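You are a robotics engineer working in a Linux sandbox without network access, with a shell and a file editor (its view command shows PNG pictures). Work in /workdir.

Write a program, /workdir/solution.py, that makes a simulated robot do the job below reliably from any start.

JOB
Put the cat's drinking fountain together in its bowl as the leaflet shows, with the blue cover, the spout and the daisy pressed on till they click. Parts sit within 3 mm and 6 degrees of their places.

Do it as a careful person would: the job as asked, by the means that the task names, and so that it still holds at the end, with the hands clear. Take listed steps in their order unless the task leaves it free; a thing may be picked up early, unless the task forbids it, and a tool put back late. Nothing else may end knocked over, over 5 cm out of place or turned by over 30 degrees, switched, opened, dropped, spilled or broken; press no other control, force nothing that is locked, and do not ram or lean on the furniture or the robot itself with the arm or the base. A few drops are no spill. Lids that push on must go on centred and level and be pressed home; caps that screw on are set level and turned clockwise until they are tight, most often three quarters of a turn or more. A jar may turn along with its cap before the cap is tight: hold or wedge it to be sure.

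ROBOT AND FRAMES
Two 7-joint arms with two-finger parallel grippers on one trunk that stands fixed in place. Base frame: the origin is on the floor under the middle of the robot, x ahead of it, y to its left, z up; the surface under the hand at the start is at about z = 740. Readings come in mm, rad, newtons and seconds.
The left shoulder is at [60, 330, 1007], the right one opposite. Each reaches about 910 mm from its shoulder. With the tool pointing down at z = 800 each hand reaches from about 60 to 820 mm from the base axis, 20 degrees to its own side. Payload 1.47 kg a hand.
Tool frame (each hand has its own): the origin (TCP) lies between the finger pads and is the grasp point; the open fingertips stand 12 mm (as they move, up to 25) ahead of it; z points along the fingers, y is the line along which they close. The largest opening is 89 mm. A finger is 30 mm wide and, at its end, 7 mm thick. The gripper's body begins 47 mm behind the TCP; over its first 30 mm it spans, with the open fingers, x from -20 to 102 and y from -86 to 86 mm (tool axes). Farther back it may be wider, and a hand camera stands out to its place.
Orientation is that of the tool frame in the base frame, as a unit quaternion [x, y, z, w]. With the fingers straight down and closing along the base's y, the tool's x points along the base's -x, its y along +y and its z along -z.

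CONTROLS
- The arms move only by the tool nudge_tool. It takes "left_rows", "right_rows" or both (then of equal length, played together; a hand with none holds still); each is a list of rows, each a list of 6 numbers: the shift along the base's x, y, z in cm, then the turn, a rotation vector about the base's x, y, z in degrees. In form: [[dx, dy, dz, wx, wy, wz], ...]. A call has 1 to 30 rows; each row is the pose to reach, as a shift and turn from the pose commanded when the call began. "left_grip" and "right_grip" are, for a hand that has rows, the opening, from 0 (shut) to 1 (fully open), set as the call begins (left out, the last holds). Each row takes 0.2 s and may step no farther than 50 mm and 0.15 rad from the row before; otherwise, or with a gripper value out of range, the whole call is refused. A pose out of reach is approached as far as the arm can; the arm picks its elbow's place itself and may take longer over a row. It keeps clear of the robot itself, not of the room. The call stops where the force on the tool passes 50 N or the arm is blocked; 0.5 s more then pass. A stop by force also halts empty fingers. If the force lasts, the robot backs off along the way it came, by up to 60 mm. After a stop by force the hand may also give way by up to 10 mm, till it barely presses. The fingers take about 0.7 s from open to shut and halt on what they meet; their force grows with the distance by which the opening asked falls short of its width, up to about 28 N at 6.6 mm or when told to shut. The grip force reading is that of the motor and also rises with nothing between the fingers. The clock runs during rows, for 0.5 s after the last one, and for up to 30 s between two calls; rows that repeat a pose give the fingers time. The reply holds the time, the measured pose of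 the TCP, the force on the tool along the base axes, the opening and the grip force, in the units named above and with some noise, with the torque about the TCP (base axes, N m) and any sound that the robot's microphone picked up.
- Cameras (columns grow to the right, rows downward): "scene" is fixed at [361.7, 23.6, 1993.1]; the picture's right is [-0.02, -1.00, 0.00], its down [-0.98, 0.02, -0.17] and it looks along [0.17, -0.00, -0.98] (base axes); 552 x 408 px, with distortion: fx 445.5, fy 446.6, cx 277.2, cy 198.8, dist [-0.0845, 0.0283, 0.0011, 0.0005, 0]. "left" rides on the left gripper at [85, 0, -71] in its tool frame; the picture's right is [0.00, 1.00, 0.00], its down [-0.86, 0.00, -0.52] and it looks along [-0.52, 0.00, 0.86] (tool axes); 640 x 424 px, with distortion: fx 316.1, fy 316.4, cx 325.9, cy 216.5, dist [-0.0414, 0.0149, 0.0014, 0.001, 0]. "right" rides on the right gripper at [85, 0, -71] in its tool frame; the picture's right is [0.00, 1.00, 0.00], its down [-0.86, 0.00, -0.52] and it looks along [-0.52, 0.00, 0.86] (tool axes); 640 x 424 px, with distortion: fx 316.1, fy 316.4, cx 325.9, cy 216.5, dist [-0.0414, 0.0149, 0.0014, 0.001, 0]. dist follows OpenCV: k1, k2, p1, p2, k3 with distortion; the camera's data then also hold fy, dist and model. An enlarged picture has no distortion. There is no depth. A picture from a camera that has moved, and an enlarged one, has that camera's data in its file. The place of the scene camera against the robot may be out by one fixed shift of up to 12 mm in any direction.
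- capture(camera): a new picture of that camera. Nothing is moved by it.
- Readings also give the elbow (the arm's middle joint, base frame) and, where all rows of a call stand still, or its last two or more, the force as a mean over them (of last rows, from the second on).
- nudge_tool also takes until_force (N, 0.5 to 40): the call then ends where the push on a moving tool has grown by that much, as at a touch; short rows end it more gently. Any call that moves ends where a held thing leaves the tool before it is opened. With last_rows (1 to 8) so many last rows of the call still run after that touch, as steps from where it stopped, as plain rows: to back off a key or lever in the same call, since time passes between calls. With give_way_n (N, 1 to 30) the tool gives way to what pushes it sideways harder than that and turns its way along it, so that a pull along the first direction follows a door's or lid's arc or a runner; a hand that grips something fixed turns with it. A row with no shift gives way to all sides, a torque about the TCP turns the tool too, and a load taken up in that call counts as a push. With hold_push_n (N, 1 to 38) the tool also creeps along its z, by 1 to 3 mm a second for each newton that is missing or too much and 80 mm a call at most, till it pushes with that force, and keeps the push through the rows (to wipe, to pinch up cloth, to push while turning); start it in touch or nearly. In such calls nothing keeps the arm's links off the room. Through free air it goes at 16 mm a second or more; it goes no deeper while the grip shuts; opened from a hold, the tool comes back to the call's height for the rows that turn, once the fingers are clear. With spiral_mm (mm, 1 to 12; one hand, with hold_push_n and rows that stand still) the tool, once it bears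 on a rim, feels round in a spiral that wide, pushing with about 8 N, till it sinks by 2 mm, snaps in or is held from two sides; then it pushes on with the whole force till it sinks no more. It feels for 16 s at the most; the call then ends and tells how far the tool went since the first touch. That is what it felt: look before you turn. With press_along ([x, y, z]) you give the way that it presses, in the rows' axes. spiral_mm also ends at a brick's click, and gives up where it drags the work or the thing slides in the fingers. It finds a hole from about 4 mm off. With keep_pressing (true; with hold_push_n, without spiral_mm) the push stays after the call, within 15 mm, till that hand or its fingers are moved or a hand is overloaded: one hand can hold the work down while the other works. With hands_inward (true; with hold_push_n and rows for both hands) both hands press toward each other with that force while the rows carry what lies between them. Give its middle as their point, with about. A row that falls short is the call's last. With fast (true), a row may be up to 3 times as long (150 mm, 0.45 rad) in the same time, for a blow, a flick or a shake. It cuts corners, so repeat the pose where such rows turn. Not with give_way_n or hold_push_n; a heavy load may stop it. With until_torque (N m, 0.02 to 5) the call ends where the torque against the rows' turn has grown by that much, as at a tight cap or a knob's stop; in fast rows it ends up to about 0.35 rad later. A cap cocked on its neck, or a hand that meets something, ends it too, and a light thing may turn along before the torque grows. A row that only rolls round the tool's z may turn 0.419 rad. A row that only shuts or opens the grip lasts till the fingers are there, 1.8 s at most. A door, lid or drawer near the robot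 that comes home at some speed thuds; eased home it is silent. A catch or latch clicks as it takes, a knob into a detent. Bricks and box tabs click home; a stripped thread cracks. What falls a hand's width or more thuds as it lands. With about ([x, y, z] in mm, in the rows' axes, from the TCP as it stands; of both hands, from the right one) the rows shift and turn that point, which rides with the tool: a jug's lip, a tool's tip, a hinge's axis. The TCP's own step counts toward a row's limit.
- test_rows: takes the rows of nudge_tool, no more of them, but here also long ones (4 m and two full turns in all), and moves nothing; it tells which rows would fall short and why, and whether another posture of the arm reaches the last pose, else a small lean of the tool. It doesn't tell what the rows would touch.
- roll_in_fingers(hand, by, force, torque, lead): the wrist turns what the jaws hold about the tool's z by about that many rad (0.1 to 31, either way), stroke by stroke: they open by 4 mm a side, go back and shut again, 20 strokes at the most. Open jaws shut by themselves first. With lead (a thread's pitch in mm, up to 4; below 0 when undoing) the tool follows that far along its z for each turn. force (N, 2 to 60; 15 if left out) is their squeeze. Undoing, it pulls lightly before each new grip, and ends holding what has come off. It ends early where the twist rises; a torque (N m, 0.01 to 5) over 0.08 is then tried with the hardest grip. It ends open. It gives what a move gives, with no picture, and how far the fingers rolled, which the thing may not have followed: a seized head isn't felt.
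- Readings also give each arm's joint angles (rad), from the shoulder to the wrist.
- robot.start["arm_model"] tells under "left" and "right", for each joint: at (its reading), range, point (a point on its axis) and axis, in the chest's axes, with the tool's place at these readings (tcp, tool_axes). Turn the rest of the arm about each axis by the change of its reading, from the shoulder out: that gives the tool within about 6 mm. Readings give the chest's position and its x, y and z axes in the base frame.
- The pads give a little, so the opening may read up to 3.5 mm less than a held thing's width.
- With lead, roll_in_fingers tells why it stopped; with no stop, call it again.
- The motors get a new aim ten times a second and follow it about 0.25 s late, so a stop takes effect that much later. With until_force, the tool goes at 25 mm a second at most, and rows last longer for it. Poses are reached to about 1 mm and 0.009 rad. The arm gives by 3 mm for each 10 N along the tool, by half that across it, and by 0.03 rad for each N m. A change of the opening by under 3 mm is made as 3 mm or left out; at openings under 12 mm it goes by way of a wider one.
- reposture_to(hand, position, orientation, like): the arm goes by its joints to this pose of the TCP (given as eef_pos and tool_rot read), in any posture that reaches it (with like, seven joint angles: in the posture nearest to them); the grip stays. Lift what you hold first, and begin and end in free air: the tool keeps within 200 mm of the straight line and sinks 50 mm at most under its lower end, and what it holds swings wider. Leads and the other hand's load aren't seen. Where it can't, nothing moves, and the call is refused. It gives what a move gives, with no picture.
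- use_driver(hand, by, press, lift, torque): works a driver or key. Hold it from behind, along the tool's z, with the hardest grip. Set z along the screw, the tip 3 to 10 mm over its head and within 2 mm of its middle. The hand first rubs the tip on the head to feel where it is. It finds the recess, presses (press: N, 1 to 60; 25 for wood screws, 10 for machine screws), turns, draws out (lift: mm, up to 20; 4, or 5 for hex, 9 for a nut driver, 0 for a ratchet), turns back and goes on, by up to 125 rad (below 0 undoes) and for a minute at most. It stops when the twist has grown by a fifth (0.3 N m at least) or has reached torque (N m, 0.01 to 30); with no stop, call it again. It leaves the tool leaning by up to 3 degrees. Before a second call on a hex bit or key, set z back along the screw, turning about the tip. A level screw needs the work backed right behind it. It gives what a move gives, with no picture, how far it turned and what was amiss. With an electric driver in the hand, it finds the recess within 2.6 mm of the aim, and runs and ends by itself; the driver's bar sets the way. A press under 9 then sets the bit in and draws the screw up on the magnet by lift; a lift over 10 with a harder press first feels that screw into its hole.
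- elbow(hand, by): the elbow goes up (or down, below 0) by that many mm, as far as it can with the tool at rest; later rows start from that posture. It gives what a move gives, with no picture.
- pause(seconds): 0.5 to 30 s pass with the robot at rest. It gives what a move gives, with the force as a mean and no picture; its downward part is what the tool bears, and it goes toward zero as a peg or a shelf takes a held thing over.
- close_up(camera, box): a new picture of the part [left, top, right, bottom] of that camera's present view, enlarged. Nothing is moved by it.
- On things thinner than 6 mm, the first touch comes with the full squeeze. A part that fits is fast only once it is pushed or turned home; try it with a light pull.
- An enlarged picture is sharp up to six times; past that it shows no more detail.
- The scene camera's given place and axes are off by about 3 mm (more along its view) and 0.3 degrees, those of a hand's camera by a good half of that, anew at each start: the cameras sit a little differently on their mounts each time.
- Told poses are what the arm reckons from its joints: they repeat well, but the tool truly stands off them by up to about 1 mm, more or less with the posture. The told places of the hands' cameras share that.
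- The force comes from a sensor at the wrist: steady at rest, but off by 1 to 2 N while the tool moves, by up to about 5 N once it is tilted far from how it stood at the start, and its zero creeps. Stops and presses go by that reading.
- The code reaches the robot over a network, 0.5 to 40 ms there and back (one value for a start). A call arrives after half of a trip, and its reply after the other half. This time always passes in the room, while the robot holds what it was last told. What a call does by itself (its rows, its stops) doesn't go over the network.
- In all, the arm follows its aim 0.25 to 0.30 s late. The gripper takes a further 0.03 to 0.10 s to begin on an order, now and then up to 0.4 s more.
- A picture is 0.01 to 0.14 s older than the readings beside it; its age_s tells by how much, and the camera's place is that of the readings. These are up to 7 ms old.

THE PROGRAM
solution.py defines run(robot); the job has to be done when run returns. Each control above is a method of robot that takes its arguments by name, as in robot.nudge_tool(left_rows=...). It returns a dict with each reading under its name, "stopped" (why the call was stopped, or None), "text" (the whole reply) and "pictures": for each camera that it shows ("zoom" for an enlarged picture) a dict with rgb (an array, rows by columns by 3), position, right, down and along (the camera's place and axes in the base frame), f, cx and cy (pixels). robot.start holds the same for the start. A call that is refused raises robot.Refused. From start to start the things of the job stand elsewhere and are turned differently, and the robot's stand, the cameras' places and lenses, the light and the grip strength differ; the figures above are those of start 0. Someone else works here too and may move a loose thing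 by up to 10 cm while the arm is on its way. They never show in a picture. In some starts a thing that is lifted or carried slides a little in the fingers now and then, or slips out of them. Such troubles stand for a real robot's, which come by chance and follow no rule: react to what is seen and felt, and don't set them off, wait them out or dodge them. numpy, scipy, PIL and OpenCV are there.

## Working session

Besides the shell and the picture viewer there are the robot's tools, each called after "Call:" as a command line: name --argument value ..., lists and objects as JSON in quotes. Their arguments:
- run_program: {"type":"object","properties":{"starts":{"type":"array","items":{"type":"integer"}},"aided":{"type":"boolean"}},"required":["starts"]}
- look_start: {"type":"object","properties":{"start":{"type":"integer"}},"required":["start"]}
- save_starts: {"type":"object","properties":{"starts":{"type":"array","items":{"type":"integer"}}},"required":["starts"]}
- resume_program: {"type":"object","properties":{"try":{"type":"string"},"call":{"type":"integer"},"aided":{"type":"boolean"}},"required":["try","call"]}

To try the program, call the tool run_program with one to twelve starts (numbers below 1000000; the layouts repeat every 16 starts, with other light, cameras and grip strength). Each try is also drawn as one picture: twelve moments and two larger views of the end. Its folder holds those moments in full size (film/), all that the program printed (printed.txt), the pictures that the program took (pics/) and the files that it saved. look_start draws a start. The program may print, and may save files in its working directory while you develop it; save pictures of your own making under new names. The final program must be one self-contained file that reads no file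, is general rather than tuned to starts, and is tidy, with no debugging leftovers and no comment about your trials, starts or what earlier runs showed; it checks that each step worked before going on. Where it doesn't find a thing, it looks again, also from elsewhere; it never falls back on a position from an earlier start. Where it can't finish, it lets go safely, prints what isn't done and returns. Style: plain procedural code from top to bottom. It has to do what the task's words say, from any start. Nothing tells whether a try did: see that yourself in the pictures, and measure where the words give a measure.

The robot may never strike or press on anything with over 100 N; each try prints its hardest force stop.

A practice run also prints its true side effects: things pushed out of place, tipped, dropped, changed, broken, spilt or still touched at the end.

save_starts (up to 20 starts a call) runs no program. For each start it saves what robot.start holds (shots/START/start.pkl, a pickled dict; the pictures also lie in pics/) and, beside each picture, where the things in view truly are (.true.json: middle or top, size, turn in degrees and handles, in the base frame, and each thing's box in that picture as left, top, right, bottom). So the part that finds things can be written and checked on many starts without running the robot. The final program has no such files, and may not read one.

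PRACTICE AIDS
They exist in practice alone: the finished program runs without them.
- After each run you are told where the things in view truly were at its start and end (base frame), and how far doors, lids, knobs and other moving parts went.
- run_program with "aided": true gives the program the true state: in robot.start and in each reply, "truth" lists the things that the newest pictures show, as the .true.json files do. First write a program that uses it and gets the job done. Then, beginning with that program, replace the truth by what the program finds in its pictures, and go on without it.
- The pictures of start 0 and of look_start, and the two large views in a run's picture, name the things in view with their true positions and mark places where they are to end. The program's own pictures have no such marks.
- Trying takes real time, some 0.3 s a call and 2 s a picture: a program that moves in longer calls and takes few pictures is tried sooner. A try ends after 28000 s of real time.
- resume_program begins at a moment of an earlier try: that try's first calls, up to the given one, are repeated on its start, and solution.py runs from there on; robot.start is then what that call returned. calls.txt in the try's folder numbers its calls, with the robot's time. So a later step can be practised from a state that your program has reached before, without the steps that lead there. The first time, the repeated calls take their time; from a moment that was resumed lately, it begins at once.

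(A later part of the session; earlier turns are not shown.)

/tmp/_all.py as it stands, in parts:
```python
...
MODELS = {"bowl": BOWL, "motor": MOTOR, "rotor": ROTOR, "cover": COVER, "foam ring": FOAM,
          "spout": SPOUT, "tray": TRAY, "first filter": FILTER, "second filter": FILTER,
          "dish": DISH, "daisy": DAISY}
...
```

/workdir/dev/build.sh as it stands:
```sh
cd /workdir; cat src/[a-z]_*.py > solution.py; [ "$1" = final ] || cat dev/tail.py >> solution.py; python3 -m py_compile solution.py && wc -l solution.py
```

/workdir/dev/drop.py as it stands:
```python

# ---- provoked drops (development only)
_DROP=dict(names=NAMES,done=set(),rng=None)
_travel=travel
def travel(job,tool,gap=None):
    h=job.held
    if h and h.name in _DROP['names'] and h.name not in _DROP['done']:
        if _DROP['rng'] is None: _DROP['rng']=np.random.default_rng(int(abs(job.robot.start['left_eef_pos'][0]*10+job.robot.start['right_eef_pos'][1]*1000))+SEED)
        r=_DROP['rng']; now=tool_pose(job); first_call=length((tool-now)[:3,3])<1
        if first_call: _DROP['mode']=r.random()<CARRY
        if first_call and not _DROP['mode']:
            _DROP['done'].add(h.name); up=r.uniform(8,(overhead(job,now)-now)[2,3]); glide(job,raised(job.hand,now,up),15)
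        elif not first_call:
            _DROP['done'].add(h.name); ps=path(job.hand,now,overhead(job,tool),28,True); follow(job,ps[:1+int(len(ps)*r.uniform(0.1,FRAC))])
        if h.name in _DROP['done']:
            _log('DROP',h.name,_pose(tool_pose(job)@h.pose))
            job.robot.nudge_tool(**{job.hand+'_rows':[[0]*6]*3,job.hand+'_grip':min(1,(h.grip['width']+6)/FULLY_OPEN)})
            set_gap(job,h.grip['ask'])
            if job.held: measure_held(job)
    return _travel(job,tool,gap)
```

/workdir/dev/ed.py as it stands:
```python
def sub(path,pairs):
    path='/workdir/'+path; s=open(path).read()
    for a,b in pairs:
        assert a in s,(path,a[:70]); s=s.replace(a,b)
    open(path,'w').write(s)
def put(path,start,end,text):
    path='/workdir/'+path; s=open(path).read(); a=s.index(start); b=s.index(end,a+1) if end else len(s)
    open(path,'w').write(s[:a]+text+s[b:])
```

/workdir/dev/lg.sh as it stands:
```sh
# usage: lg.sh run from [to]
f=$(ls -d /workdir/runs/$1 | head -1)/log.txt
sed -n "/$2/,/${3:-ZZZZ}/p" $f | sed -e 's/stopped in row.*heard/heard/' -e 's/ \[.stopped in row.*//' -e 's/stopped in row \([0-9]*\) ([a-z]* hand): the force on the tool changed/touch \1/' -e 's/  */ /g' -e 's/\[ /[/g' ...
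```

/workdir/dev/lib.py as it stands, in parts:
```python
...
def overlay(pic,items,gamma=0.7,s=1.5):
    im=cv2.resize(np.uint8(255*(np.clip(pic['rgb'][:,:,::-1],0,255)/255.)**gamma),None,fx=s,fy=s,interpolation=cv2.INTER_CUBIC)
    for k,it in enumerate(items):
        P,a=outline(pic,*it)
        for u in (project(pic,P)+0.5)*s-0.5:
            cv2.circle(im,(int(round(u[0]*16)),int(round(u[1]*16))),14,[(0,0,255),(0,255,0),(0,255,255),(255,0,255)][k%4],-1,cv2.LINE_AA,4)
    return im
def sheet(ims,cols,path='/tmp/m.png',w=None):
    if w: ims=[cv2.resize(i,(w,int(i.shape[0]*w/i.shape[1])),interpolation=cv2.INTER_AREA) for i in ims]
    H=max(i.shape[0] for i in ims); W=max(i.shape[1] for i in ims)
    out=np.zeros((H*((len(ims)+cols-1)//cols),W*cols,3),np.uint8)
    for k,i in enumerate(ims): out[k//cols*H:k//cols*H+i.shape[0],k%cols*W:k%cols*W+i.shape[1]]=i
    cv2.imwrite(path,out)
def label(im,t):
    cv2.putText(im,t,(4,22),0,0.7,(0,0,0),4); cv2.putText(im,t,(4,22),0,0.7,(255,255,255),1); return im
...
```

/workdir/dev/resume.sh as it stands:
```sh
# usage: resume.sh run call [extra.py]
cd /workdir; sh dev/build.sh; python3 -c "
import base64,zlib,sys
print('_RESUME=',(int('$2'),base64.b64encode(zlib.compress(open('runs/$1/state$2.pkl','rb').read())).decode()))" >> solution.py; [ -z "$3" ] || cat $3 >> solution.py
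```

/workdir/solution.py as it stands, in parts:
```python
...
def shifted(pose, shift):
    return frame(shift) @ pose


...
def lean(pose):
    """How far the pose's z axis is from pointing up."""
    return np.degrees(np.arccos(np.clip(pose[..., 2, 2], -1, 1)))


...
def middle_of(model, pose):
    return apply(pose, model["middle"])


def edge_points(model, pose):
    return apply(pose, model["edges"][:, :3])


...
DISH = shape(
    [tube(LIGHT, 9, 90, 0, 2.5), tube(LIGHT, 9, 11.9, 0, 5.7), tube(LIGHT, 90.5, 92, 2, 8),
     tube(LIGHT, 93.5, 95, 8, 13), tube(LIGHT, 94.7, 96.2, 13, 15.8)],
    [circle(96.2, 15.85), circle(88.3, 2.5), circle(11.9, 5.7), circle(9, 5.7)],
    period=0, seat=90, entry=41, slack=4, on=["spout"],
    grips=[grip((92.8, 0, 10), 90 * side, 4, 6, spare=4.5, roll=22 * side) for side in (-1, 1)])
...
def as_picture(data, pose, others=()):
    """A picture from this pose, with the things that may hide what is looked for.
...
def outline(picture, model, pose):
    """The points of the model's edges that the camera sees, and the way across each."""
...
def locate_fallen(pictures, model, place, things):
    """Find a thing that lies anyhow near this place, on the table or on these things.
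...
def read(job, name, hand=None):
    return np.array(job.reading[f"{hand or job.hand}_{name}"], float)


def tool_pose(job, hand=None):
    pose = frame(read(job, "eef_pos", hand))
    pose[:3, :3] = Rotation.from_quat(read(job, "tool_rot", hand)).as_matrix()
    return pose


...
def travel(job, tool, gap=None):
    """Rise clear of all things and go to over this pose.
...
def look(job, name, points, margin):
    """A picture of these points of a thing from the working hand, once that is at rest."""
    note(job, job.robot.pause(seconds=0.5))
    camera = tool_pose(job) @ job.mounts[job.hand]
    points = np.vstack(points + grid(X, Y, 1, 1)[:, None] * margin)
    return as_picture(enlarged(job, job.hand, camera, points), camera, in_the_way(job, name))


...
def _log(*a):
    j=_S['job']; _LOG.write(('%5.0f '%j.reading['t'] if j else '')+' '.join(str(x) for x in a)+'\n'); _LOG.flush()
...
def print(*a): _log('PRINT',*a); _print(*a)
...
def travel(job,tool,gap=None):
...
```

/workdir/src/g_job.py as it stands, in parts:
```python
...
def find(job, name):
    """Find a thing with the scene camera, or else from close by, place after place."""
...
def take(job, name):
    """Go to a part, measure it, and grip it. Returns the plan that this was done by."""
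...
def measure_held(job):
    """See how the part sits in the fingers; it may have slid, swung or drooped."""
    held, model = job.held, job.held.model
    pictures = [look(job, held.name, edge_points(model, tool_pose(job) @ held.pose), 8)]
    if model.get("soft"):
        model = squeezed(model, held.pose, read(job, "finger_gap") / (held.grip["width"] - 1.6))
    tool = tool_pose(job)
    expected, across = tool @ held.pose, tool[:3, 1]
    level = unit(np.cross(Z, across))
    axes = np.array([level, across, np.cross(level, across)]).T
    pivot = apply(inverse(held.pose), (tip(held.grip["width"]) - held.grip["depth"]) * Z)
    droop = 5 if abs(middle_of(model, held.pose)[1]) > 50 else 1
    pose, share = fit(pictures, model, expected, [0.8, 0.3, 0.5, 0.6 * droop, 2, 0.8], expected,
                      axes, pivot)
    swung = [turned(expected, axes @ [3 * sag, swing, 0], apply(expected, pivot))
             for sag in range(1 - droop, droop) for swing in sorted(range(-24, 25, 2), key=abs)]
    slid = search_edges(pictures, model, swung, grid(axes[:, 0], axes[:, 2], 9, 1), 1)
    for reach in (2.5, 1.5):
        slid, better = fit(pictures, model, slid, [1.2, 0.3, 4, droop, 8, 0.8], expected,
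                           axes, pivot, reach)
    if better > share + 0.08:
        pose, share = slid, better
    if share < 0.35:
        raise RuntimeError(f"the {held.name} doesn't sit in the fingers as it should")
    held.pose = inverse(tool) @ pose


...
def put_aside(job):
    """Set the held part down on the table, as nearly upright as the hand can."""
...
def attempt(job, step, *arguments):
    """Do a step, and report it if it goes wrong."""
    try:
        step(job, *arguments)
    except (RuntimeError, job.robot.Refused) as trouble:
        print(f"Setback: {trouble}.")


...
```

View /tmp/m1.png

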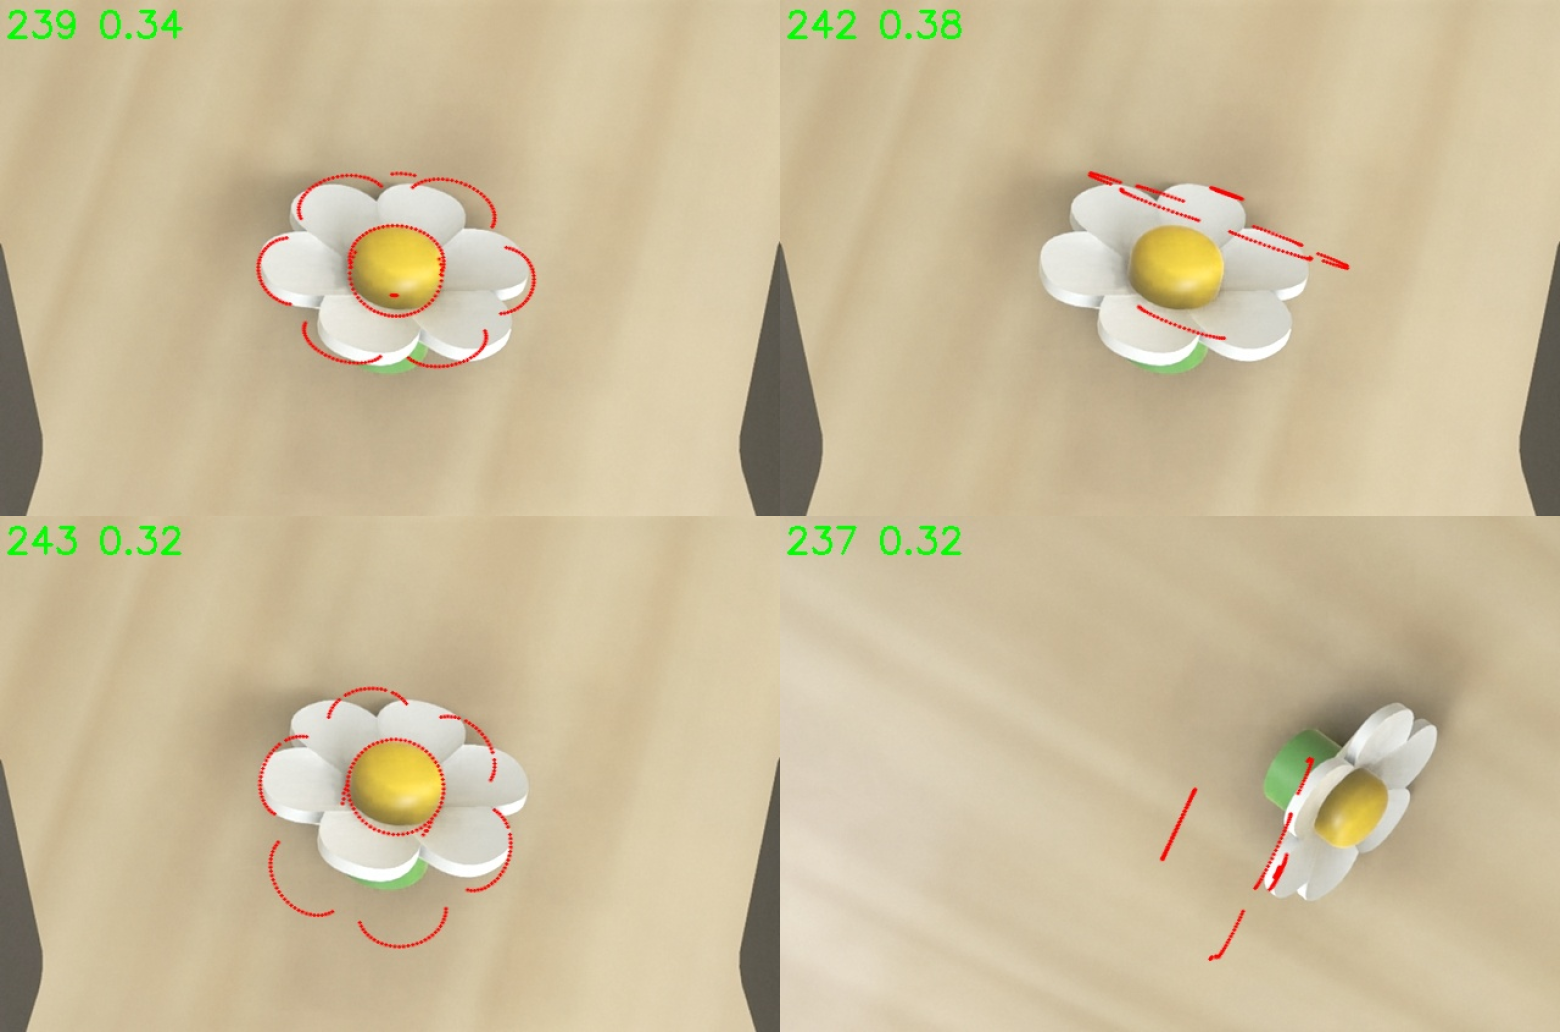

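View /tmp/m2.png

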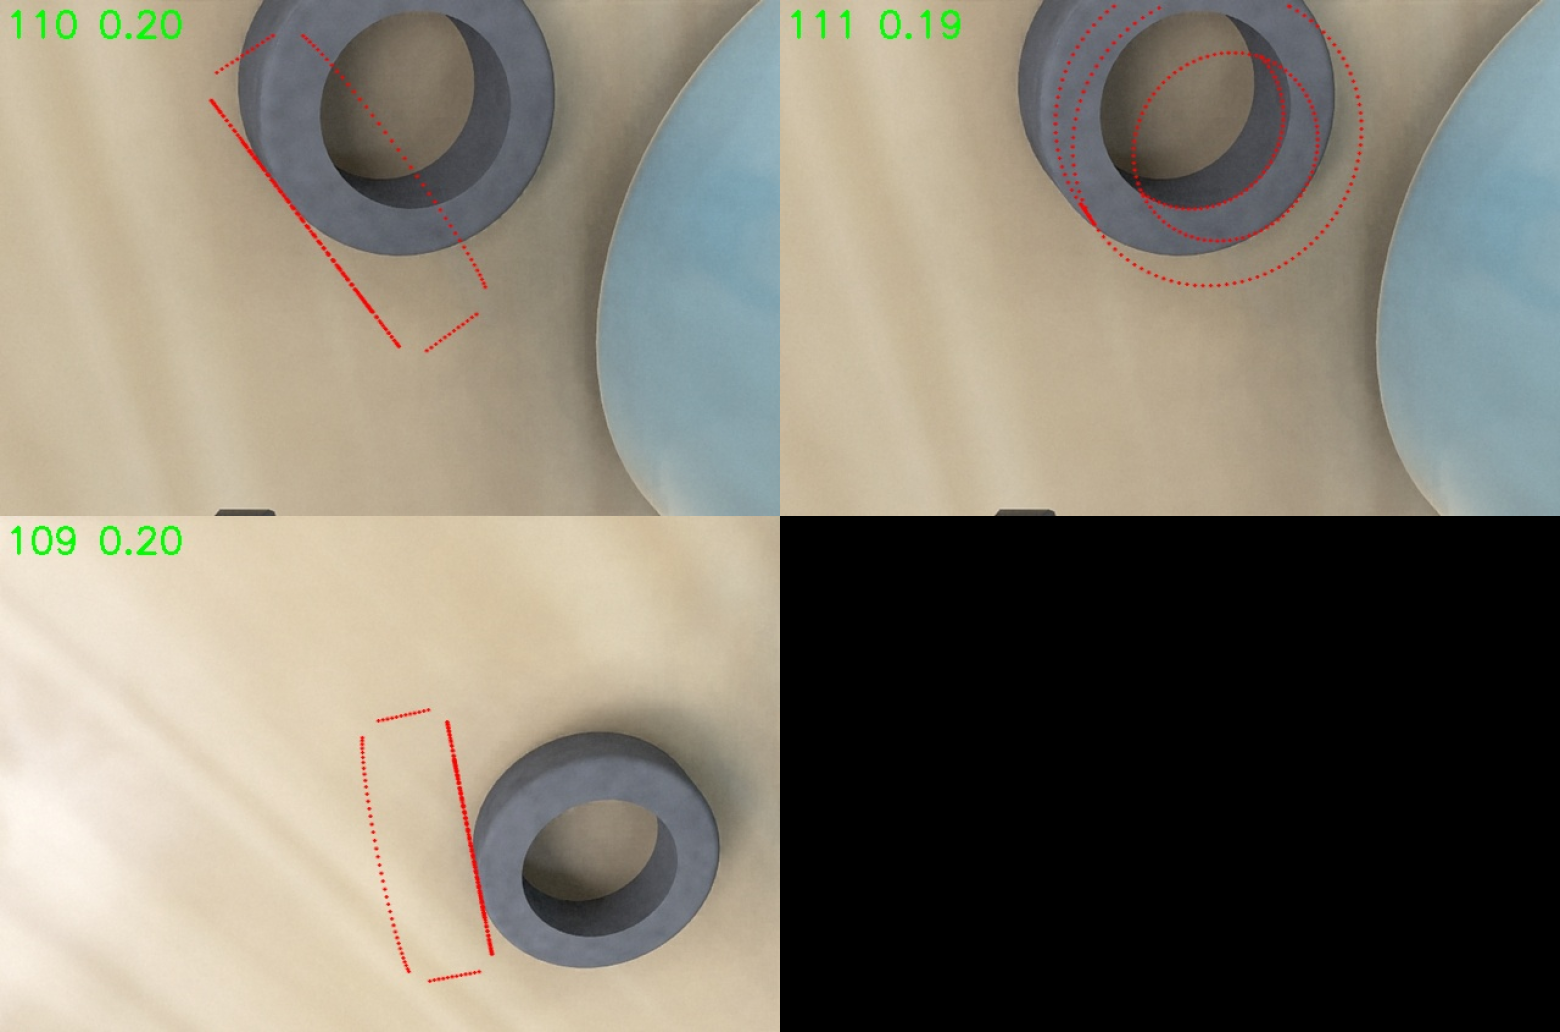

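```bash
cd /workdir && cat dev/lib.py | head -30; tail -22 runs/026_start6/calls.txt | tr '\n' ';'; ls runs/026_start6/pics | tail -36 | grep png | tr '\n' ' '; cat runs/026_start6/pics/$(ls runs/026_start6/pics | tail -6 | head -1)
```

```text
import glob,pickle,json,sys,os
_s=''.join(open(f).read() for f in sorted(glob.glob('/workdir/src/[a-z]_*.py')))
open('/tmp/_all.py','w').write(_s)
exec(compile(_s,'/tmp/_all.py','exec'))
np.set_printoptions(precision=2,suppress=True,linewidth=200)
NOM=np.eye(4); NOM[:3,:3]=Rotation.from_matrix(np.array([[0,1,0],[-0.8561,0,-0.5169],[-0.5169,0,0.8561]]).T).as_matrix(); NOM[:3,3]=[85,0,-71]
def overlay(pic,items,gamma=0.7,s=1.5):
    im=cv2.resize(np.uint8(255*(np.clip(pic['rgb'][:,:,::-1],0,255)/255.)**gamma),None,fx=s,fy=s,interpolation=cv2.INTER_CUBIC)
    for k,it in enumerate(items):
        P,a=outline(pic,*it)
        for u in (project(pic,P)+0.5)*s-0.5:
            cv2.circle(im,(int(round(u[0]*16)),int(round(u[1]*16))),14,[(0,0,255),(0,255,0),(0,255,255),(255,0,255)][k%4],-1,cv2.LINE_AA,4)
    return im
def sheet(ims,cols,path='/tmp/m.png',w=None):
    if w: ims=[cv2.resize(i,(w,int(i.shape[0]*w/i.shape[1])),interpolation=cv2.INTER_AREA) for i in ims]
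    H=max(i.shape[0] for i in ims); W=max(i.shape[1] for i in ims)
    out=np.zeros((H*((len(ims)+cols-1)//cols),W*cols,3),np.uint8)
    for k,i in enumerate(ims): out[k//cols*H:k//cols*H+i.shape[0],k%cols*W:k%cols*W+i.shape[1]]=i
    cv2.imwrite(path,out)
def label(im,t):
    cv2.putText(im,t,(4,22),0,0.7,(0,0,0),4); cv2.putText(im,t,(4,22),0,0.7,(255,255,255),1); return im
def bundle(views,make,par,free,iters=6,win=(1.0,0.7,0.5,0.4,0.3,0.3),psig=2.0):
    """views: dict(pic,key,pose(expected),doubt,others,arg); par: dict; refines par and one pose per key"""
    par=dict(par); p0=dict(par); keys=list(dict.fromkeys(v['key'] for v in views))
    cur={v['key']:v.get('init',v['pose']).copy() for v in views}; n=len(free); N=n+6*len(keys)
    def pts(m,pose,pic):
        eye,edges=pic['pose'][:3,3],m['edges']
        points,along,radius=apply(pose,edges[:,:3]),edges[:,3:6]@pose[:3,:3].T,edges[:,6:]
        side=np.cross(along,eye-points); share=np.clip(radius/np.maximum(length(side),1e-6)[:,None],-1,1); side=unit(side)
        return points+radius*(side*np.sqrt(1-share**2)+np.cross(side,along)*share)
755 1379.6 s close_up;756 1379.7 s close_up;757 1379.7 s close_up;758 1379.7 s close_up;759 1379.7 s close_up;760 1386.2 s nudge_tool;761 1387.2 s pause;762 1387.2 s close_up;763 1393.6 s nudge_tool;764 1393.6 s close_up;765 1393.6 s close_up;766 1393.6 s close_up;767 1393.7 s close_up;768 1393.7 s close_up;769 1393.7 s close_up;770 1399.0 s nudge_tool;771 1400.0 s pause;772 1400.0 s close_up;773 1405.4 s nudge_tool;774 1406.4 s pause;775 1406.4 s close_up;776 1406.6 s capture;800_zoom.png 810_zoom.png 812_zoom.png 813_zoom.png 814_zoom.png 815_zoom.png 816_zoom.png 817_zoom.png 820_zoom.png 822_zoom.png 823_zoom.png 824_zoom.png 825_zoom.png 826_zoom.png 827_zoom.png 830_zoom.png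 833_zoom.png 834_scene.png {"position": [539.9, -312.6, 982.7], "right": [-0.6503, -0.7596, 0.0052], "down": [-0.6483, 0.5586, 0.5175], "along": [-0.396, 0.3332, -0.8557], "f": 413.1, "cx": 332.4, "cy": 292.4, "age_s": 0.049}
```

```bash
cd /workdir && sed -i "s/job.robot.start\['left_eef_pos'\]\[0\]\*10+job.robot.start\['right_eef_pos'\]\[1\]\*1000/job.poses['bowl'][0,3]*1000/" dev/drop.py && grep PART runs/026_start0/log.txt | tail -2; grep PART runs/026_start3/log.txt | tail -1;  grep PART runs/026_start6/log.txt | tail -1; sed -e "s/NAMES/['rotor','cover','foam ring']/" -e "s/CARRY/0.5/" -e "s/FRAC/0.7/" -e "s/SEED/1/" dev/drop.py > /tmp/d.py; cat >> /tmp/d.py <<'EOF'
_asm=assemble
def assemble(job):
    for name in list(MODELS)[:5]:
        for _ in range(12):
            if name not in job.placed: attempt(job, fit_part, name)
        if name not in job.placed: return
EOF
sh dev/resume.sh 026_start3 98 /tmp/d.py
```

```text
  604 PART foam ring call 329 real 469
  627 PART foam ring call 340 real 490
  180 PART rotor call 98 real 130
 1387 PART daisy call 762 real 1095
1772 solution.py
```

Call:
resume_program --try "026_start3" --call 98 --aided true

```text
start 3: the program ran to its end; ended at 816 s after 308 calls; force stops 0; side effects: none; picture: runs/027_start3/film.png
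truly, at the start (base frame, mm): cordless pump motor middle [724.0, 83.0, 756.0], turned 92.0 degrees; pump rotor middle [582.0, 83.0, 753.0], turned -11.0 degrees; foam ring middle [451.0, 99.0, 749.0], turned -78.0 degrees; filter tray middle [846.0, 248.0, 753.0], turned -95.0 degrees; carbon filter middle [498.0, 232.0, 752.0], turned 93.0 degrees; carbon filter middle [387.0, -248.0, 752.0], turned -104.0 degrees; drinking dish middle [740.0, -508.0, 748.0], turned 83.0 degrees; rotor cover middle [473.0, -122.0, 753.0], turned -15.0 degrees; riser spout middle [657.0, -228.0, 779.0], turned -115.0 degrees; plastic daisy middle [774.0, -64.0, 754.0], turned 112.0 degrees; fountain bowl middle [630.0, -100.0, 785.0], turned -90.0 degrees
truly, at the end (base frame, mm): cordless pump motor middle [631.0, -100.0, 764.0], turned 89.0 degrees; foam ring middle [631.0, -99.0, 787.0], turned -124.0 degrees; filter tray middle [846.0, 248.0, 753.0], turned -95.0 degrees; carbon filter middle [498.0, 232.0, 752.0], turned 93.0 degrees; carbon filter middle [387.0, -248.0, 752.0], turned -104.0 degrees; drinking dish middle [740.0, -508.0, 748.0], turned 83.0 degrees; rotor cover middle [631.0, -100.0, 792.0], turned -32.0 degrees; riser spout middle [657.0, -228.0, 779.0], turned -115.0 degrees; plastic daisy middle [774.0, -64.0, 754.0], turned 112.0 degrees
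Setback: the rotor slipped out of the fingers.
Setback: the cover slipped out of the fingers.
Setback: the cover doesn't sit in the fingers as it should.
Setback: the foam ring doesn't sit in the fingers as it should.
Setback: the foam ring is no longer where it was.
Not done: the spout is not in place; the tray is not in place; the first filter is not in place; the second filter is not in place; the dish is not in place; the daisy is not in place.
```

```bash
cd /workdir; sh dev/lg.sh 027_start3 "PART rotor" "END" | grep 'plan\|DROP\|Setback\|fallen\|None\|eased\|lowered' | cut -c1-170; echo; sh dev/lg.sh 027_start3 "PART cover" "PART foam" | grep -B12 "sit in the" | cut -c1-170;  sh dev/lg.sh 026_start0 "PART cover" "PART foam" | grep -B7 "sit in the" | cut -c1-170
```

```text
 205 fallen 30s rotor round [582.9 83.8 755 ] #1 q 0.59 n 174 #2 q 0.59 n 173 [656.6 5.4 742 ] yaw 65.9 lean 75.8 | true d [1 -0.9] z 732.0 yaw -93.0 tilt 77
 205 plan 9.9s rotor right STAGE77 grip 2 w 32.0 40 [648.3 18.8 765.9] beta 44 tilt 0 far 608 -> [396 -40 745.]
 247 plan 9.8s rotor right STAGE77 grip 2 w 32.0 40 [648.3 18.8 765.9] beta 44 tilt 0 far 608 -> [396 -40 745.]
 281 DROP rotor [486.1 -25.8 853 ] yaw 42.8 lean 77.2
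 284 PRINT Setback: the rotor slipped out of the fingers.
 289 plan 6.9s rotor left STAGE77 grip 1 w 20 36 [455.5 -11.9 769.1] beta 18 tilt 0 far 447 -> [390 -18 745.]
 304 plan 7.1s rotor left STAGE77 grip 1 w 20 36 [455.8 -11.1 769 ] beta 18 tilt 0 far 445 -> [390 -18 745.]
 343 lowered to 0.1 off [0.1 0.5] F [0.2 -0.1 0.6]
 347 plan 2.9s rotor right final grip 1 w 20 36 [390 -50.1 769.4] beta 50 tilt 55 far 282 -> [631 -100 762.]
 369 plan 2.8s rotor right final grip 1 w 20 36 [390.9 -49.1 769.2] beta 50 tilt 55 far 283 -> [631 -100 762.]
 417 lowered to 15.2 off [-0.1 -0 ] F [-0.5 -0.2 -0.6]
 435 eased True 8.3
 446 plan 0.9s cover right final grip 0 w 29.6 46 [474 -122.7 771 ] beta -12 tilt 0 far 387 -> [632 -100 778.]
 451 plan 0.9s cover right final grip 0 w 29.6 46 [474.4 -122.1 771 ] beta -12 tilt 0 far 388 -> [632 -100 778.]
 472 DROP cover [506.3 -118.3 848 ] yaw -0.0 lean 0.0
 475 PRINT Setback: the cover slipped out of the fingers.
 479 plan 2.6s cover left STAGE90 grip 0 w 29.6 46 [493.9 -86.3 774.4] beta -26 tilt 42 far 393 -> [397 -42 755.]
 491 plan 2.7s cover left STAGE90 grip 0 w 29.6 46 [492.3 -83.5 774.3] beta -29 tilt 47 far 388 -> [397 -42 755.]
 525 lowered to -0.1 off [0.2 0.5] F [0.5 -0.2 0.5]
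 529 plan 1.5s cover left final grip 0 w 29.6 46 [383.1 -18.1 766.8] beta -13 tilt 55 far 275 -> [632 -100 778.]
 540 plan 1.3s cover left final grip 0 w 29.6 46 [381 -18.4 767 ] beta -12 tilt 55 far 274 -> [631 -101 778.]
 577 PRINT Setback: the cover doesn't sit in the fingers as it should.
 598 lowered to 2.1 off [-0.2 -0.2] F [0.3 0.7 0.6]
 602 plan 0.5s cover right final grip 0 w 29.6 46 [450 -60 771.] beta -5 tilt 0 far 398 -> [630 -98 778.]
 622 plan 0.4s cover right final grip 0 w 29.6 46 [451.3 -59.5 771 ] beta -5 tilt 0 far 400 -> [631 -100 778.]
 665 lowered to 1.9 off [-0.2 0.3] F [-0.5 -0.2 0.2]
 665 eased True 1.9
 691 plan 0.2s foam ring right final grip 0 w 58 74 [450.5 97.9 766.6] beta -3 tilt 0 far 503 -> [632 -99 778.]
 697 plan 0.2s foam ring right final grip 0 w 58 74 [451.6 99 766.6] beta -3 tilt 0 far 505 -> [632 -99 778.]
 716 DROP foam ring [451.8 98.9 766 ] yaw -0.0 lean 0.1
 720 PRINT Setback: the foam ring doesn't sit in the fingers as it should.
 734 lowered to -4.2 off [-0.4 -0.1] F [-0.6 -0.2 -0.5]
 738 plan 0.2s foam ring right final grip 0 w 58 74 [420 60 766.6] beta -2 tilt 0 far 455 -> [632 -99 778.]
 743 measure foam ring #87 q 0.03 n 187 #88 q 0.19 n 189 #89 q 0.16 n 188 #90 q 0.05 n 308 #91 q 0.05 n 307 #92 q 0.11 n 104 None moved 
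 743 PRINT Setback: the foam ring is no longer where it was.
 749 plan 0.2s foam ring right final grip 0 w 58 74 [453.9 105 766.6] beta -3 tilt 0 far 511 -> [632 -99 778.]
 757 plan 0.2s foam ring right final grip 0 w 58 74 [455 106.5 766.6] beta -3 tilt 0 far 512 -> [632 -99 778.]
 802 lowered to -0.4 off [-0.2 0 ] F [-0.1 0.1 1.6]
 802 eased True -0.4

 521 reply [395.4, -38.6, 775.3] F [0.5, -0.2, 0.5] gap 29.6 touch; the commanded pose now lies on the ro []
 525 lowered to -0.1 off [0.2 0.5] F [0.5 -0.2 0.5]
 529 PART cover call 243 real 511
 529 plan 1.5s cover left final grip 0 w 29.6 46 [383.1 -18.1 766.8] beta -13 tilt 55 far 275 -> [632 -100 778.]
 536 measure bowl #50 q 0.89 n 375 [630.4 -100.3 739.9] yaw -90.3 lean 0.0 moved [-1.1 -0.8 -0.1] | true d [0.3 -0.3] z 740.0 yaw -90.0 tilt 0
 540 measure cover #51 q 0.82 n 222 #52 q 0.20 n 256 #53 q 0.82 n 220 #54 q 0.56 n 194 [394.6 -41.9 755 ] yaw 120.3 lean 89.5 moved [-2.1 -0.2 0 ] | true d [-0.1 -0.
 540 plan 1.3s cover left final grip 0 w 29.6 46 [381 -18.4 767 ] beta -12 tilt 55 far 274 -> [631 -101 778.]
 549 measure cover #55 q 0.86 n 255 [394.8 -42.1 755.3] yaw 120.4 lean 89.6 moved [0.1 -0.2 0.2] | true d [-0 -0.4] z 736.0 yaw 30.0 tilt 90
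 555 took cover gap 29.6 in hand [6.3 -0 29.2]
 561 held #56 q 0.82 n 182 #57 q 0.76 n 181 #58 q 0.82 n 182 moved [-0.5 -0 -0.5] [0.1 -0.1 -0.1] gap 29.6 | true d [-0.6 0.1] z 843.0 yaw 30.0 tilt 90
 570 held #59 q 0.82 n 181 #60 q 0.85 n 181 #61 q 0.83 n 181 moved [0.1 0 -0.1] [0 0.2 -0 ] gap 29.6 | true d [-0.2 0.8] z 850.0 yaw 162.0 tilt 0
 572 measure motor #62 q 0.77 n 237 [630.2 -97.9 747.9] yaw -91.3 lean 0.0 moved [-0.5 3.1 -0.1] | true d [-0.8 2.1] z 748.0 yaw 89.0 tilt 0
 577 PRINT Setback: the cover doesn't sit in the fingers as it should.
 412 measure cover #66 q 0.84 n 224 #67 q 0.26 n 253 #68 q 0.86 n 221 #69 q 0.52 n 194 [417.4 -45.8 755 ] yaw -89.8 lean 89.5 moved [-2.6 0.7 0 ] | true d [-0.5 0.7]
 412 plan 1.8s cover right final grip 0 w 29.6 46 [417.5 -73 767 ] beta 54 tilt 55 far 303 -> [630 1 778.]
 421 measure cover #70 q 0.89 n 255 [417.4 -45.4 755.4] yaw -89.7 lean 89.7 moved [-0 0.4 0.4] | true d [-0.5 1.1] z 734.0 yaw -180.0 tilt 90
 428 took cover gap 29.5 in hand [6.1 0 29.1]
 434 held #71 q 0.87 n 182 #72 q 0.77 n 182 #73 q 0.86 n 182 moved [0 0 -0.2] [0 0.1 -0 ] gap 29.5 | true d [0.1 0.8] z 841.0 yaw -180.0 tilt 90
 445 held #74 q 0.81 n 182 #75 q 0.65 n 159 #76 q 0.64 n 160 moved [0.1 -0 -0.1] [0.1 0.1 -0 ] gap 29.5 | true d [-0.2 0.3] z 849.0 yaw -51.0 tilt 0
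 446 measure motor #77 q 0.73 n 240 [630.4 -1.2 747.9] yaw 89.9 lean 0.0 moved [0.4 -2.3 -0.1] | true d [-0.6 -0.2] z 748.0 yaw -90.0 tilt 0
 451 PRINT Setback: the cover doesn't sit in the fingers as it should.
```

```bash
cd /workdir && cat > /tmp/e.py <<'EOF'
exec(open('/workdir/dev/ed.py').read())
sub('src/g_job.py',[('''    held, model = job.held, job.held.model
    pictures = [look(job, held.name, edge_points(model, tool_pose(job) @ held.pose), 8)]
''','''    held, model = job.held, job.held.model
    pictures = [look(job, held.name, edge_points(model, tool_pose(job) @ held.pose), 8)]
    if len(outline(pictures[0], model, tool_pose(job) @ held.pose)[0]) < 30:
        return
''')])
EOF
python3 /tmp/e.py; cat > dev/x2.py <<'EOF'

def assemble(job):
    attempt(job,fit_part,'bowl'); G=list(DISH['grips'])
    def once(job,name):
        if job.held: put_aside(job)
        if name not in job.poses: find(job,name)
        take(job,name); travel(job,tool_pose(job)); measure_held(job)
        T=tool_pose(job); travel(job,shifted(T,-60*X)); measure_held(job); travel(job,T); measure_held(job); put_aside(job)
    for k in range(12):
        DISH['grips']=[G[1-k%2]]; _log('TRY dish grip',1-k%2); attempt(job,once,'dish')
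EOF
sh dev/build.sh; cat dev/x2.py >> solution.py
cat > dev/t_fallen.py <<'EOF'
exec(open('/workdir/dev/lib.py').read())
import time
def load(f):
    d=pickle.load(open(f,'rb')); d['pictures']=[as_picture(p,p['pose'],p['others']) for p in d['pics']]; return d
if __name__=='__main__':
    d=load(sys.argv[1]); ims=[]
    for n in sys.argv[2:] or [d['name']]:
        n=[m for m in MODELS if m.startswith(n)][0]; t=time.time(); P,q=locate_fallen(d['pictures'],MODELS[n],d['place'],d['things'])
        print(n,'%.2f'%q,middle_of(MODELS[n],P),'lean %.0f'%lean(P),[len(outline(p,MODELS[n],P)[0]) for p in d['pictures']],'%.0fs'%(time.time()-t),flush=True)
        ims+=[label(overlay(p,[(MODELS[n],P)],s=1),'%s %.2f'%(n,q)) for p in d['pictures']]
    sheet(ims,min(4,len(ims)),w=400 if len(ims)>2 else 700)
EOF
ls runs/027_start3/*.pkl | grep fallen; (python3 dev/t_fallen.py runs/027_start3/fallen001.pkl rotor cover spout motor daisy foam first tray dish > /tmp/a.txt 2>&1 &)
```

```text
1774 solution.py
runs/027_start3/fallen001.pkl
```

Call:
run_program --starts '[6,9,1]' --aided true

```text
start 6: the program ran to its end; ended at 679 s after 336 calls; force stops 0; side effects: none; picture: runs/028_start6/film.png
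truly, at the start (base frame, mm): cordless pump motor middle [721.0, 116.0, 756.0], turned 43.0 degrees; pump rotor middle [546.0, 85.0, 753.0], turned -147.0 degrees; foam ring middle [811.0, -45.0, 749.0], turned -117.0 degrees; filter tray middle [768.0, 337.0, 753.0], turned 115.0 degrees; carbon filter middle [433.0, -10.0, 752.0], turned 173.0 degrees; carbon filter middle [527.0, -347.0, 752.0], turned -28.0 degrees; drinking dish middle [745.0, -379.0, 748.0], turned 61.0 degrees; rotor cover middle [476.0, 342.0, 753.0], turned -38.0 degrees; riser spout middle [594.0, -195.0, 779.0], turned -65.0 degrees; plastic daisy middle [464.0, -206.0, 754.0], turned 109.0 degrees; fountain bowl middle [630.0, -50.0, 785.0], turned -90.0 degrees
truly, at the end (base frame, mm): cordless pump motor middle [721.0, 116.0, 756.0], turned 43.0 degrees; pump rotor middle [546.0, 85.0, 753.0], turned -147.0 degrees; foam ring middle [811.0, -45.0, 749.0], turned -117.0 degrees; filter tray middle [768.0, 337.0, 753.0], turned 115.0 degrees; carbon filter middle [433.0, -10.0, 752.0], turned 173.0 degrees; carbon filter middle [527.0, -347.0, 752.0], turned -28.0 degrees; drinking dish middle [390.0, 210.0, 748.0], turned 151.0 degrees; rotor cover middle [476.0, 342.0, 753.0], turned -38.0 degrees; riser spout middle [594.0, -195.0, 779.0], turned -65.0 degrees; plastic daisy middle [464.0, -206.0, 754.0], turned 109.0 degrees
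Not done: the motor is not in place; the rotor is not in place; the cover is not in place; the foam ring is not in place; the spout is not in place; the tray is not in place; the first filter is not in place; the second filter is not in place; the dish is not in place; the daisy is not in place.

start 9: the program ran to its end; ended at 667 s after 337 calls; force stops 0; side effects: none; picture: runs/028_start9/film.png
truly, at the start (base frame, mm): cordless pump motor middle [716.0, 192.0, 756.0], turned -54.0 degrees; pump rotor middle [481.0, 356.0, 753.0], turned 164.0 degrees; foam ring middle [823.0, -106.0, 749.0], turned -103.0 degrees; filter tray middle [808.0, 339.0, 753.0], turned 83.0 degrees; carbon filter middle [440.0, 69.0, 752.0], turned 169.0 degrees; carbon filter middle [490.0, -274.0, 752.0], turned -50.0 degrees; drinking dish middle [733.0, -278.0, 748.0], turned 78.0 degrees; rotor cover middle [486.0, 217.0, 753.0], turned 37.0 degrees; riser spout middle [638.0, -131.0, 779.0], turned -66.0 degrees; plastic daisy middle [565.0, -91.0, 754.0], turned 177.0 degrees; fountain bowl middle [630.0, 50.0, 785.0], turned -90.0 degrees
truly, at the end (base frame, mm): cordless pump motor middle [716.0, 192.0, 756.0], turned -54.0 degrees; pump rotor middle [481.0, 356.0, 753.0], turned 164.0 degrees; foam ring middle [823.0, -106.0, 749.0], turned -103.0 degrees; filter tray middle [808.0, 339.0, 753.0], turned 83.0 degrees; carbon filter middle [440.0, 69.0, 752.0], turned 169.0 degrees; carbon filter middle [490.0, -274.0, 752.0], turned -50.0 degrees; drinking dish middle [659.0, -421.0, 748.0], turned 64.0 degrees; rotor cover middle [486.0, 217.0, 753.0], turned 37.0 degrees; riser spout middle [638.0, -131.0, 779.0], turned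 -66.0 degrees; plastic daisy middle [565.0, -91.0, 754.0], turned 177.0 degrees
Not done: the motor is not in place; the rotor is not in place; the cover is not in place; the foam ring is not in place; the spout is not in place; the tray is not in place; the first filter is not in place; the second filter is not in place; the dish is not in place; the daisy is not in place.

start 1: the program ran to its end; ended at 669 s after 331 calls; force stops 0; side effects: none; picture: runs/028_start1/film.png
truly, at the start (base frame, mm): cordless pump motor middle [435.0, -12.0, 756.0], turned -124.0 degrees; pump rotor middle [570.0, 207.0, 753.0], turned -173.0 degrees; foam ring middle [465.0, -128.0, 749.0], turned 32.0 degrees; filter tray middle [732.0, 308.0, 753.0], turned -95.0 degrees; carbon filter middle [368.0, 253.0, 752.0], turned -97.0 degrees; carbon filter middle [506.0, -360.0, 752.0], turned 146.0 degrees; drinking dish middle [752.0, -349.0, 748.0], turned 91.0 degrees; rotor cover middle [814.0, -72.0, 753.0], turned -102.0 degrees; riser spout middle [751.0, -51.0, 779.0], turned -56.0 degrees; plastic daisy middle [707.0, 162.0, 754.0], turned -147.0 degrees; fountain bowl middle [630.0, 0.0, 785.0], turned -90.0 degrees
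truly, at the end (base frame, mm): cordless pump motor middle [435.0, -12.0, 756.0], turned -124.0 degrees; pump rotor middle [570.0, 207.0, 753.0], turned -173.0 degrees; foam ring middle [465.0, -128.0, 749.0], turned 32.0 degrees; filter tray middle [732.0, 308.0, 753.0], turned -95.0 degrees; carbon filter middle [368.0, 253.0, 752.0], turned -97.0 degrees; carbon filter middle [506.0, -360.0, 752.0], turned 146.0 degrees; drinking dish middle [539.0, 420.0, 748.0], turned -77.0 degrees; rotor cover middle [814.0, -72.0, 753.0], turned -102.0 degrees; riser spout middle [751.0, -51.0, 779.0], turned -56.0 degrees; plastic daisy middle [707.0, 162.0, 754.0], turned -147.0 degrees
Setback: the dish is no longer where it was.
Not done: the motor is not in place; the rotor is not in place; the cover is not in place; the foam ring is not in place; the spout is not in place; the tray is not in place; the first filter is not in place; the second filter is not in place; the dish is not in place; the daisy is not in place.
```

```bash
cd /workdir && python3 dev/stat.py 028 | tail -8; cat /tmp/a.txt; grep -h "  held" runs/028_start6/log.txt | sed 's/.*moved/moved/' | cut -c1-60 | head -20
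```

```text
LOWER
SNAP
WEAK
WEAKHELD
SLID
   bowl start9@226:[3.  0.9 0.3][-0.6  1.4  0.7] start9@442:[0.5 3.2 7.9][-3.3  1.3 -0.2]
rotor 0.59 [646.01  10.09 745.  ] lean 76 [174, 173] 29s
cover 0.40 [488.37  94.16 749.08] lean 56 [160, 171] 22s
spout 0.26 [499.51 113.21 790.86] lean 148 [143, 94] 11s
motor 0.38 [550.22 164.74 760.75] lean 47 [212, 381] 202s
daisy 0.46 [547.94 168.2  777.03] lean 70 [91, 204] 80s
foam ring 0.47 [555.01 175.56 780.31] lean 69 [175, 222] 18s
first filter 0.33 [537.48 161.66 791.5 ] lean 41 [188, 344] 256s
tray 0.32 [509.01 134.18 796.43] lean 44 [197, 604] 130s
dish 0.40 [495.46 136.2  800.09] lean 43 [67, 197] 12s
moved [ 0.2 -0.5  0.3] [0.2 0.4 0.1] gap 4.8 | true d [ 0.4 
moved [ 0.1 -0.2  0.1] [ 0.1  0.  -0. ] gap 4.8 | true d [ 0
moved [ 0.  -0.1  0.1] [ 0.1 -0.  -0. ] gap 4.8 | true d [ 0
moved [1.1 0.4 0.1] [-0.2  0.2  0.5] gap 4.8 | true d [ 1.3 
moved [0.1 0.2 0.1] [-0.1  0.   0. ] gap 4.8 | true d [ 1.5 
moved [0.1 0.2 0.1] [-0.2  0.   0.1] gap 4.8 | true d [1. 0.
moved [ 0.3 -0.4  0.2] [ 0.3  0.1 -0.1] gap 4.8 | true d [2.
moved [ 0.  -0.2  0.1] [ 0.2 -0.  -0. ] gap 4.8 | true d [1.
moved [ 0.1 -0.2  0.2] [ 0.2  0.  -0. ] gap 4.8 | true d [1.
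moved [1.  0.5 0.2] [-0.3  0.3  0.4] gap 4.8 | true d [0.5 0
moved [0.  0.3 0.1] [-0.2  0.   0. ] gap 4.8 | true d [0.8 0
moved [0.2 0.2 0.1] [-0.2  0.   0.1] gap 4.8 | true d [1.1 0
moved [ 0.2 -0.4  0.3] [ 0.3  0.1 -0. ] gap 4.8 | true d [1.
moved [ 0.1 -0.2  0.1] [ 0.2  0.  -0. ] gap 4.8 | true d [ 2
moved [ 0.1 -0.2  0.1] [ 0.1  0.  -0. ] gap 4.8 | true d [2.
moved [1.1 0.3 0.2] [-0.4  0.3  0.5] gap 4.8 | true d [ 0.7 
moved [0.1 0.2 0.2] [-0.2  0.   0. ] gap 4.8 | true d [0.7 0
moved [0.1 0.2 0.1] [-0.2  0.   0.1] gap 4.8 | true d [0.7 0
moved [-0.2 -0.6  0.4] [0.3 0.1 0.1] gap 4.8 | true d [ 1.9 
moved [ 0.1 -0.2  0.1] [ 0.2  0.  -0. ] gap 4.8 | true d [ 1
```

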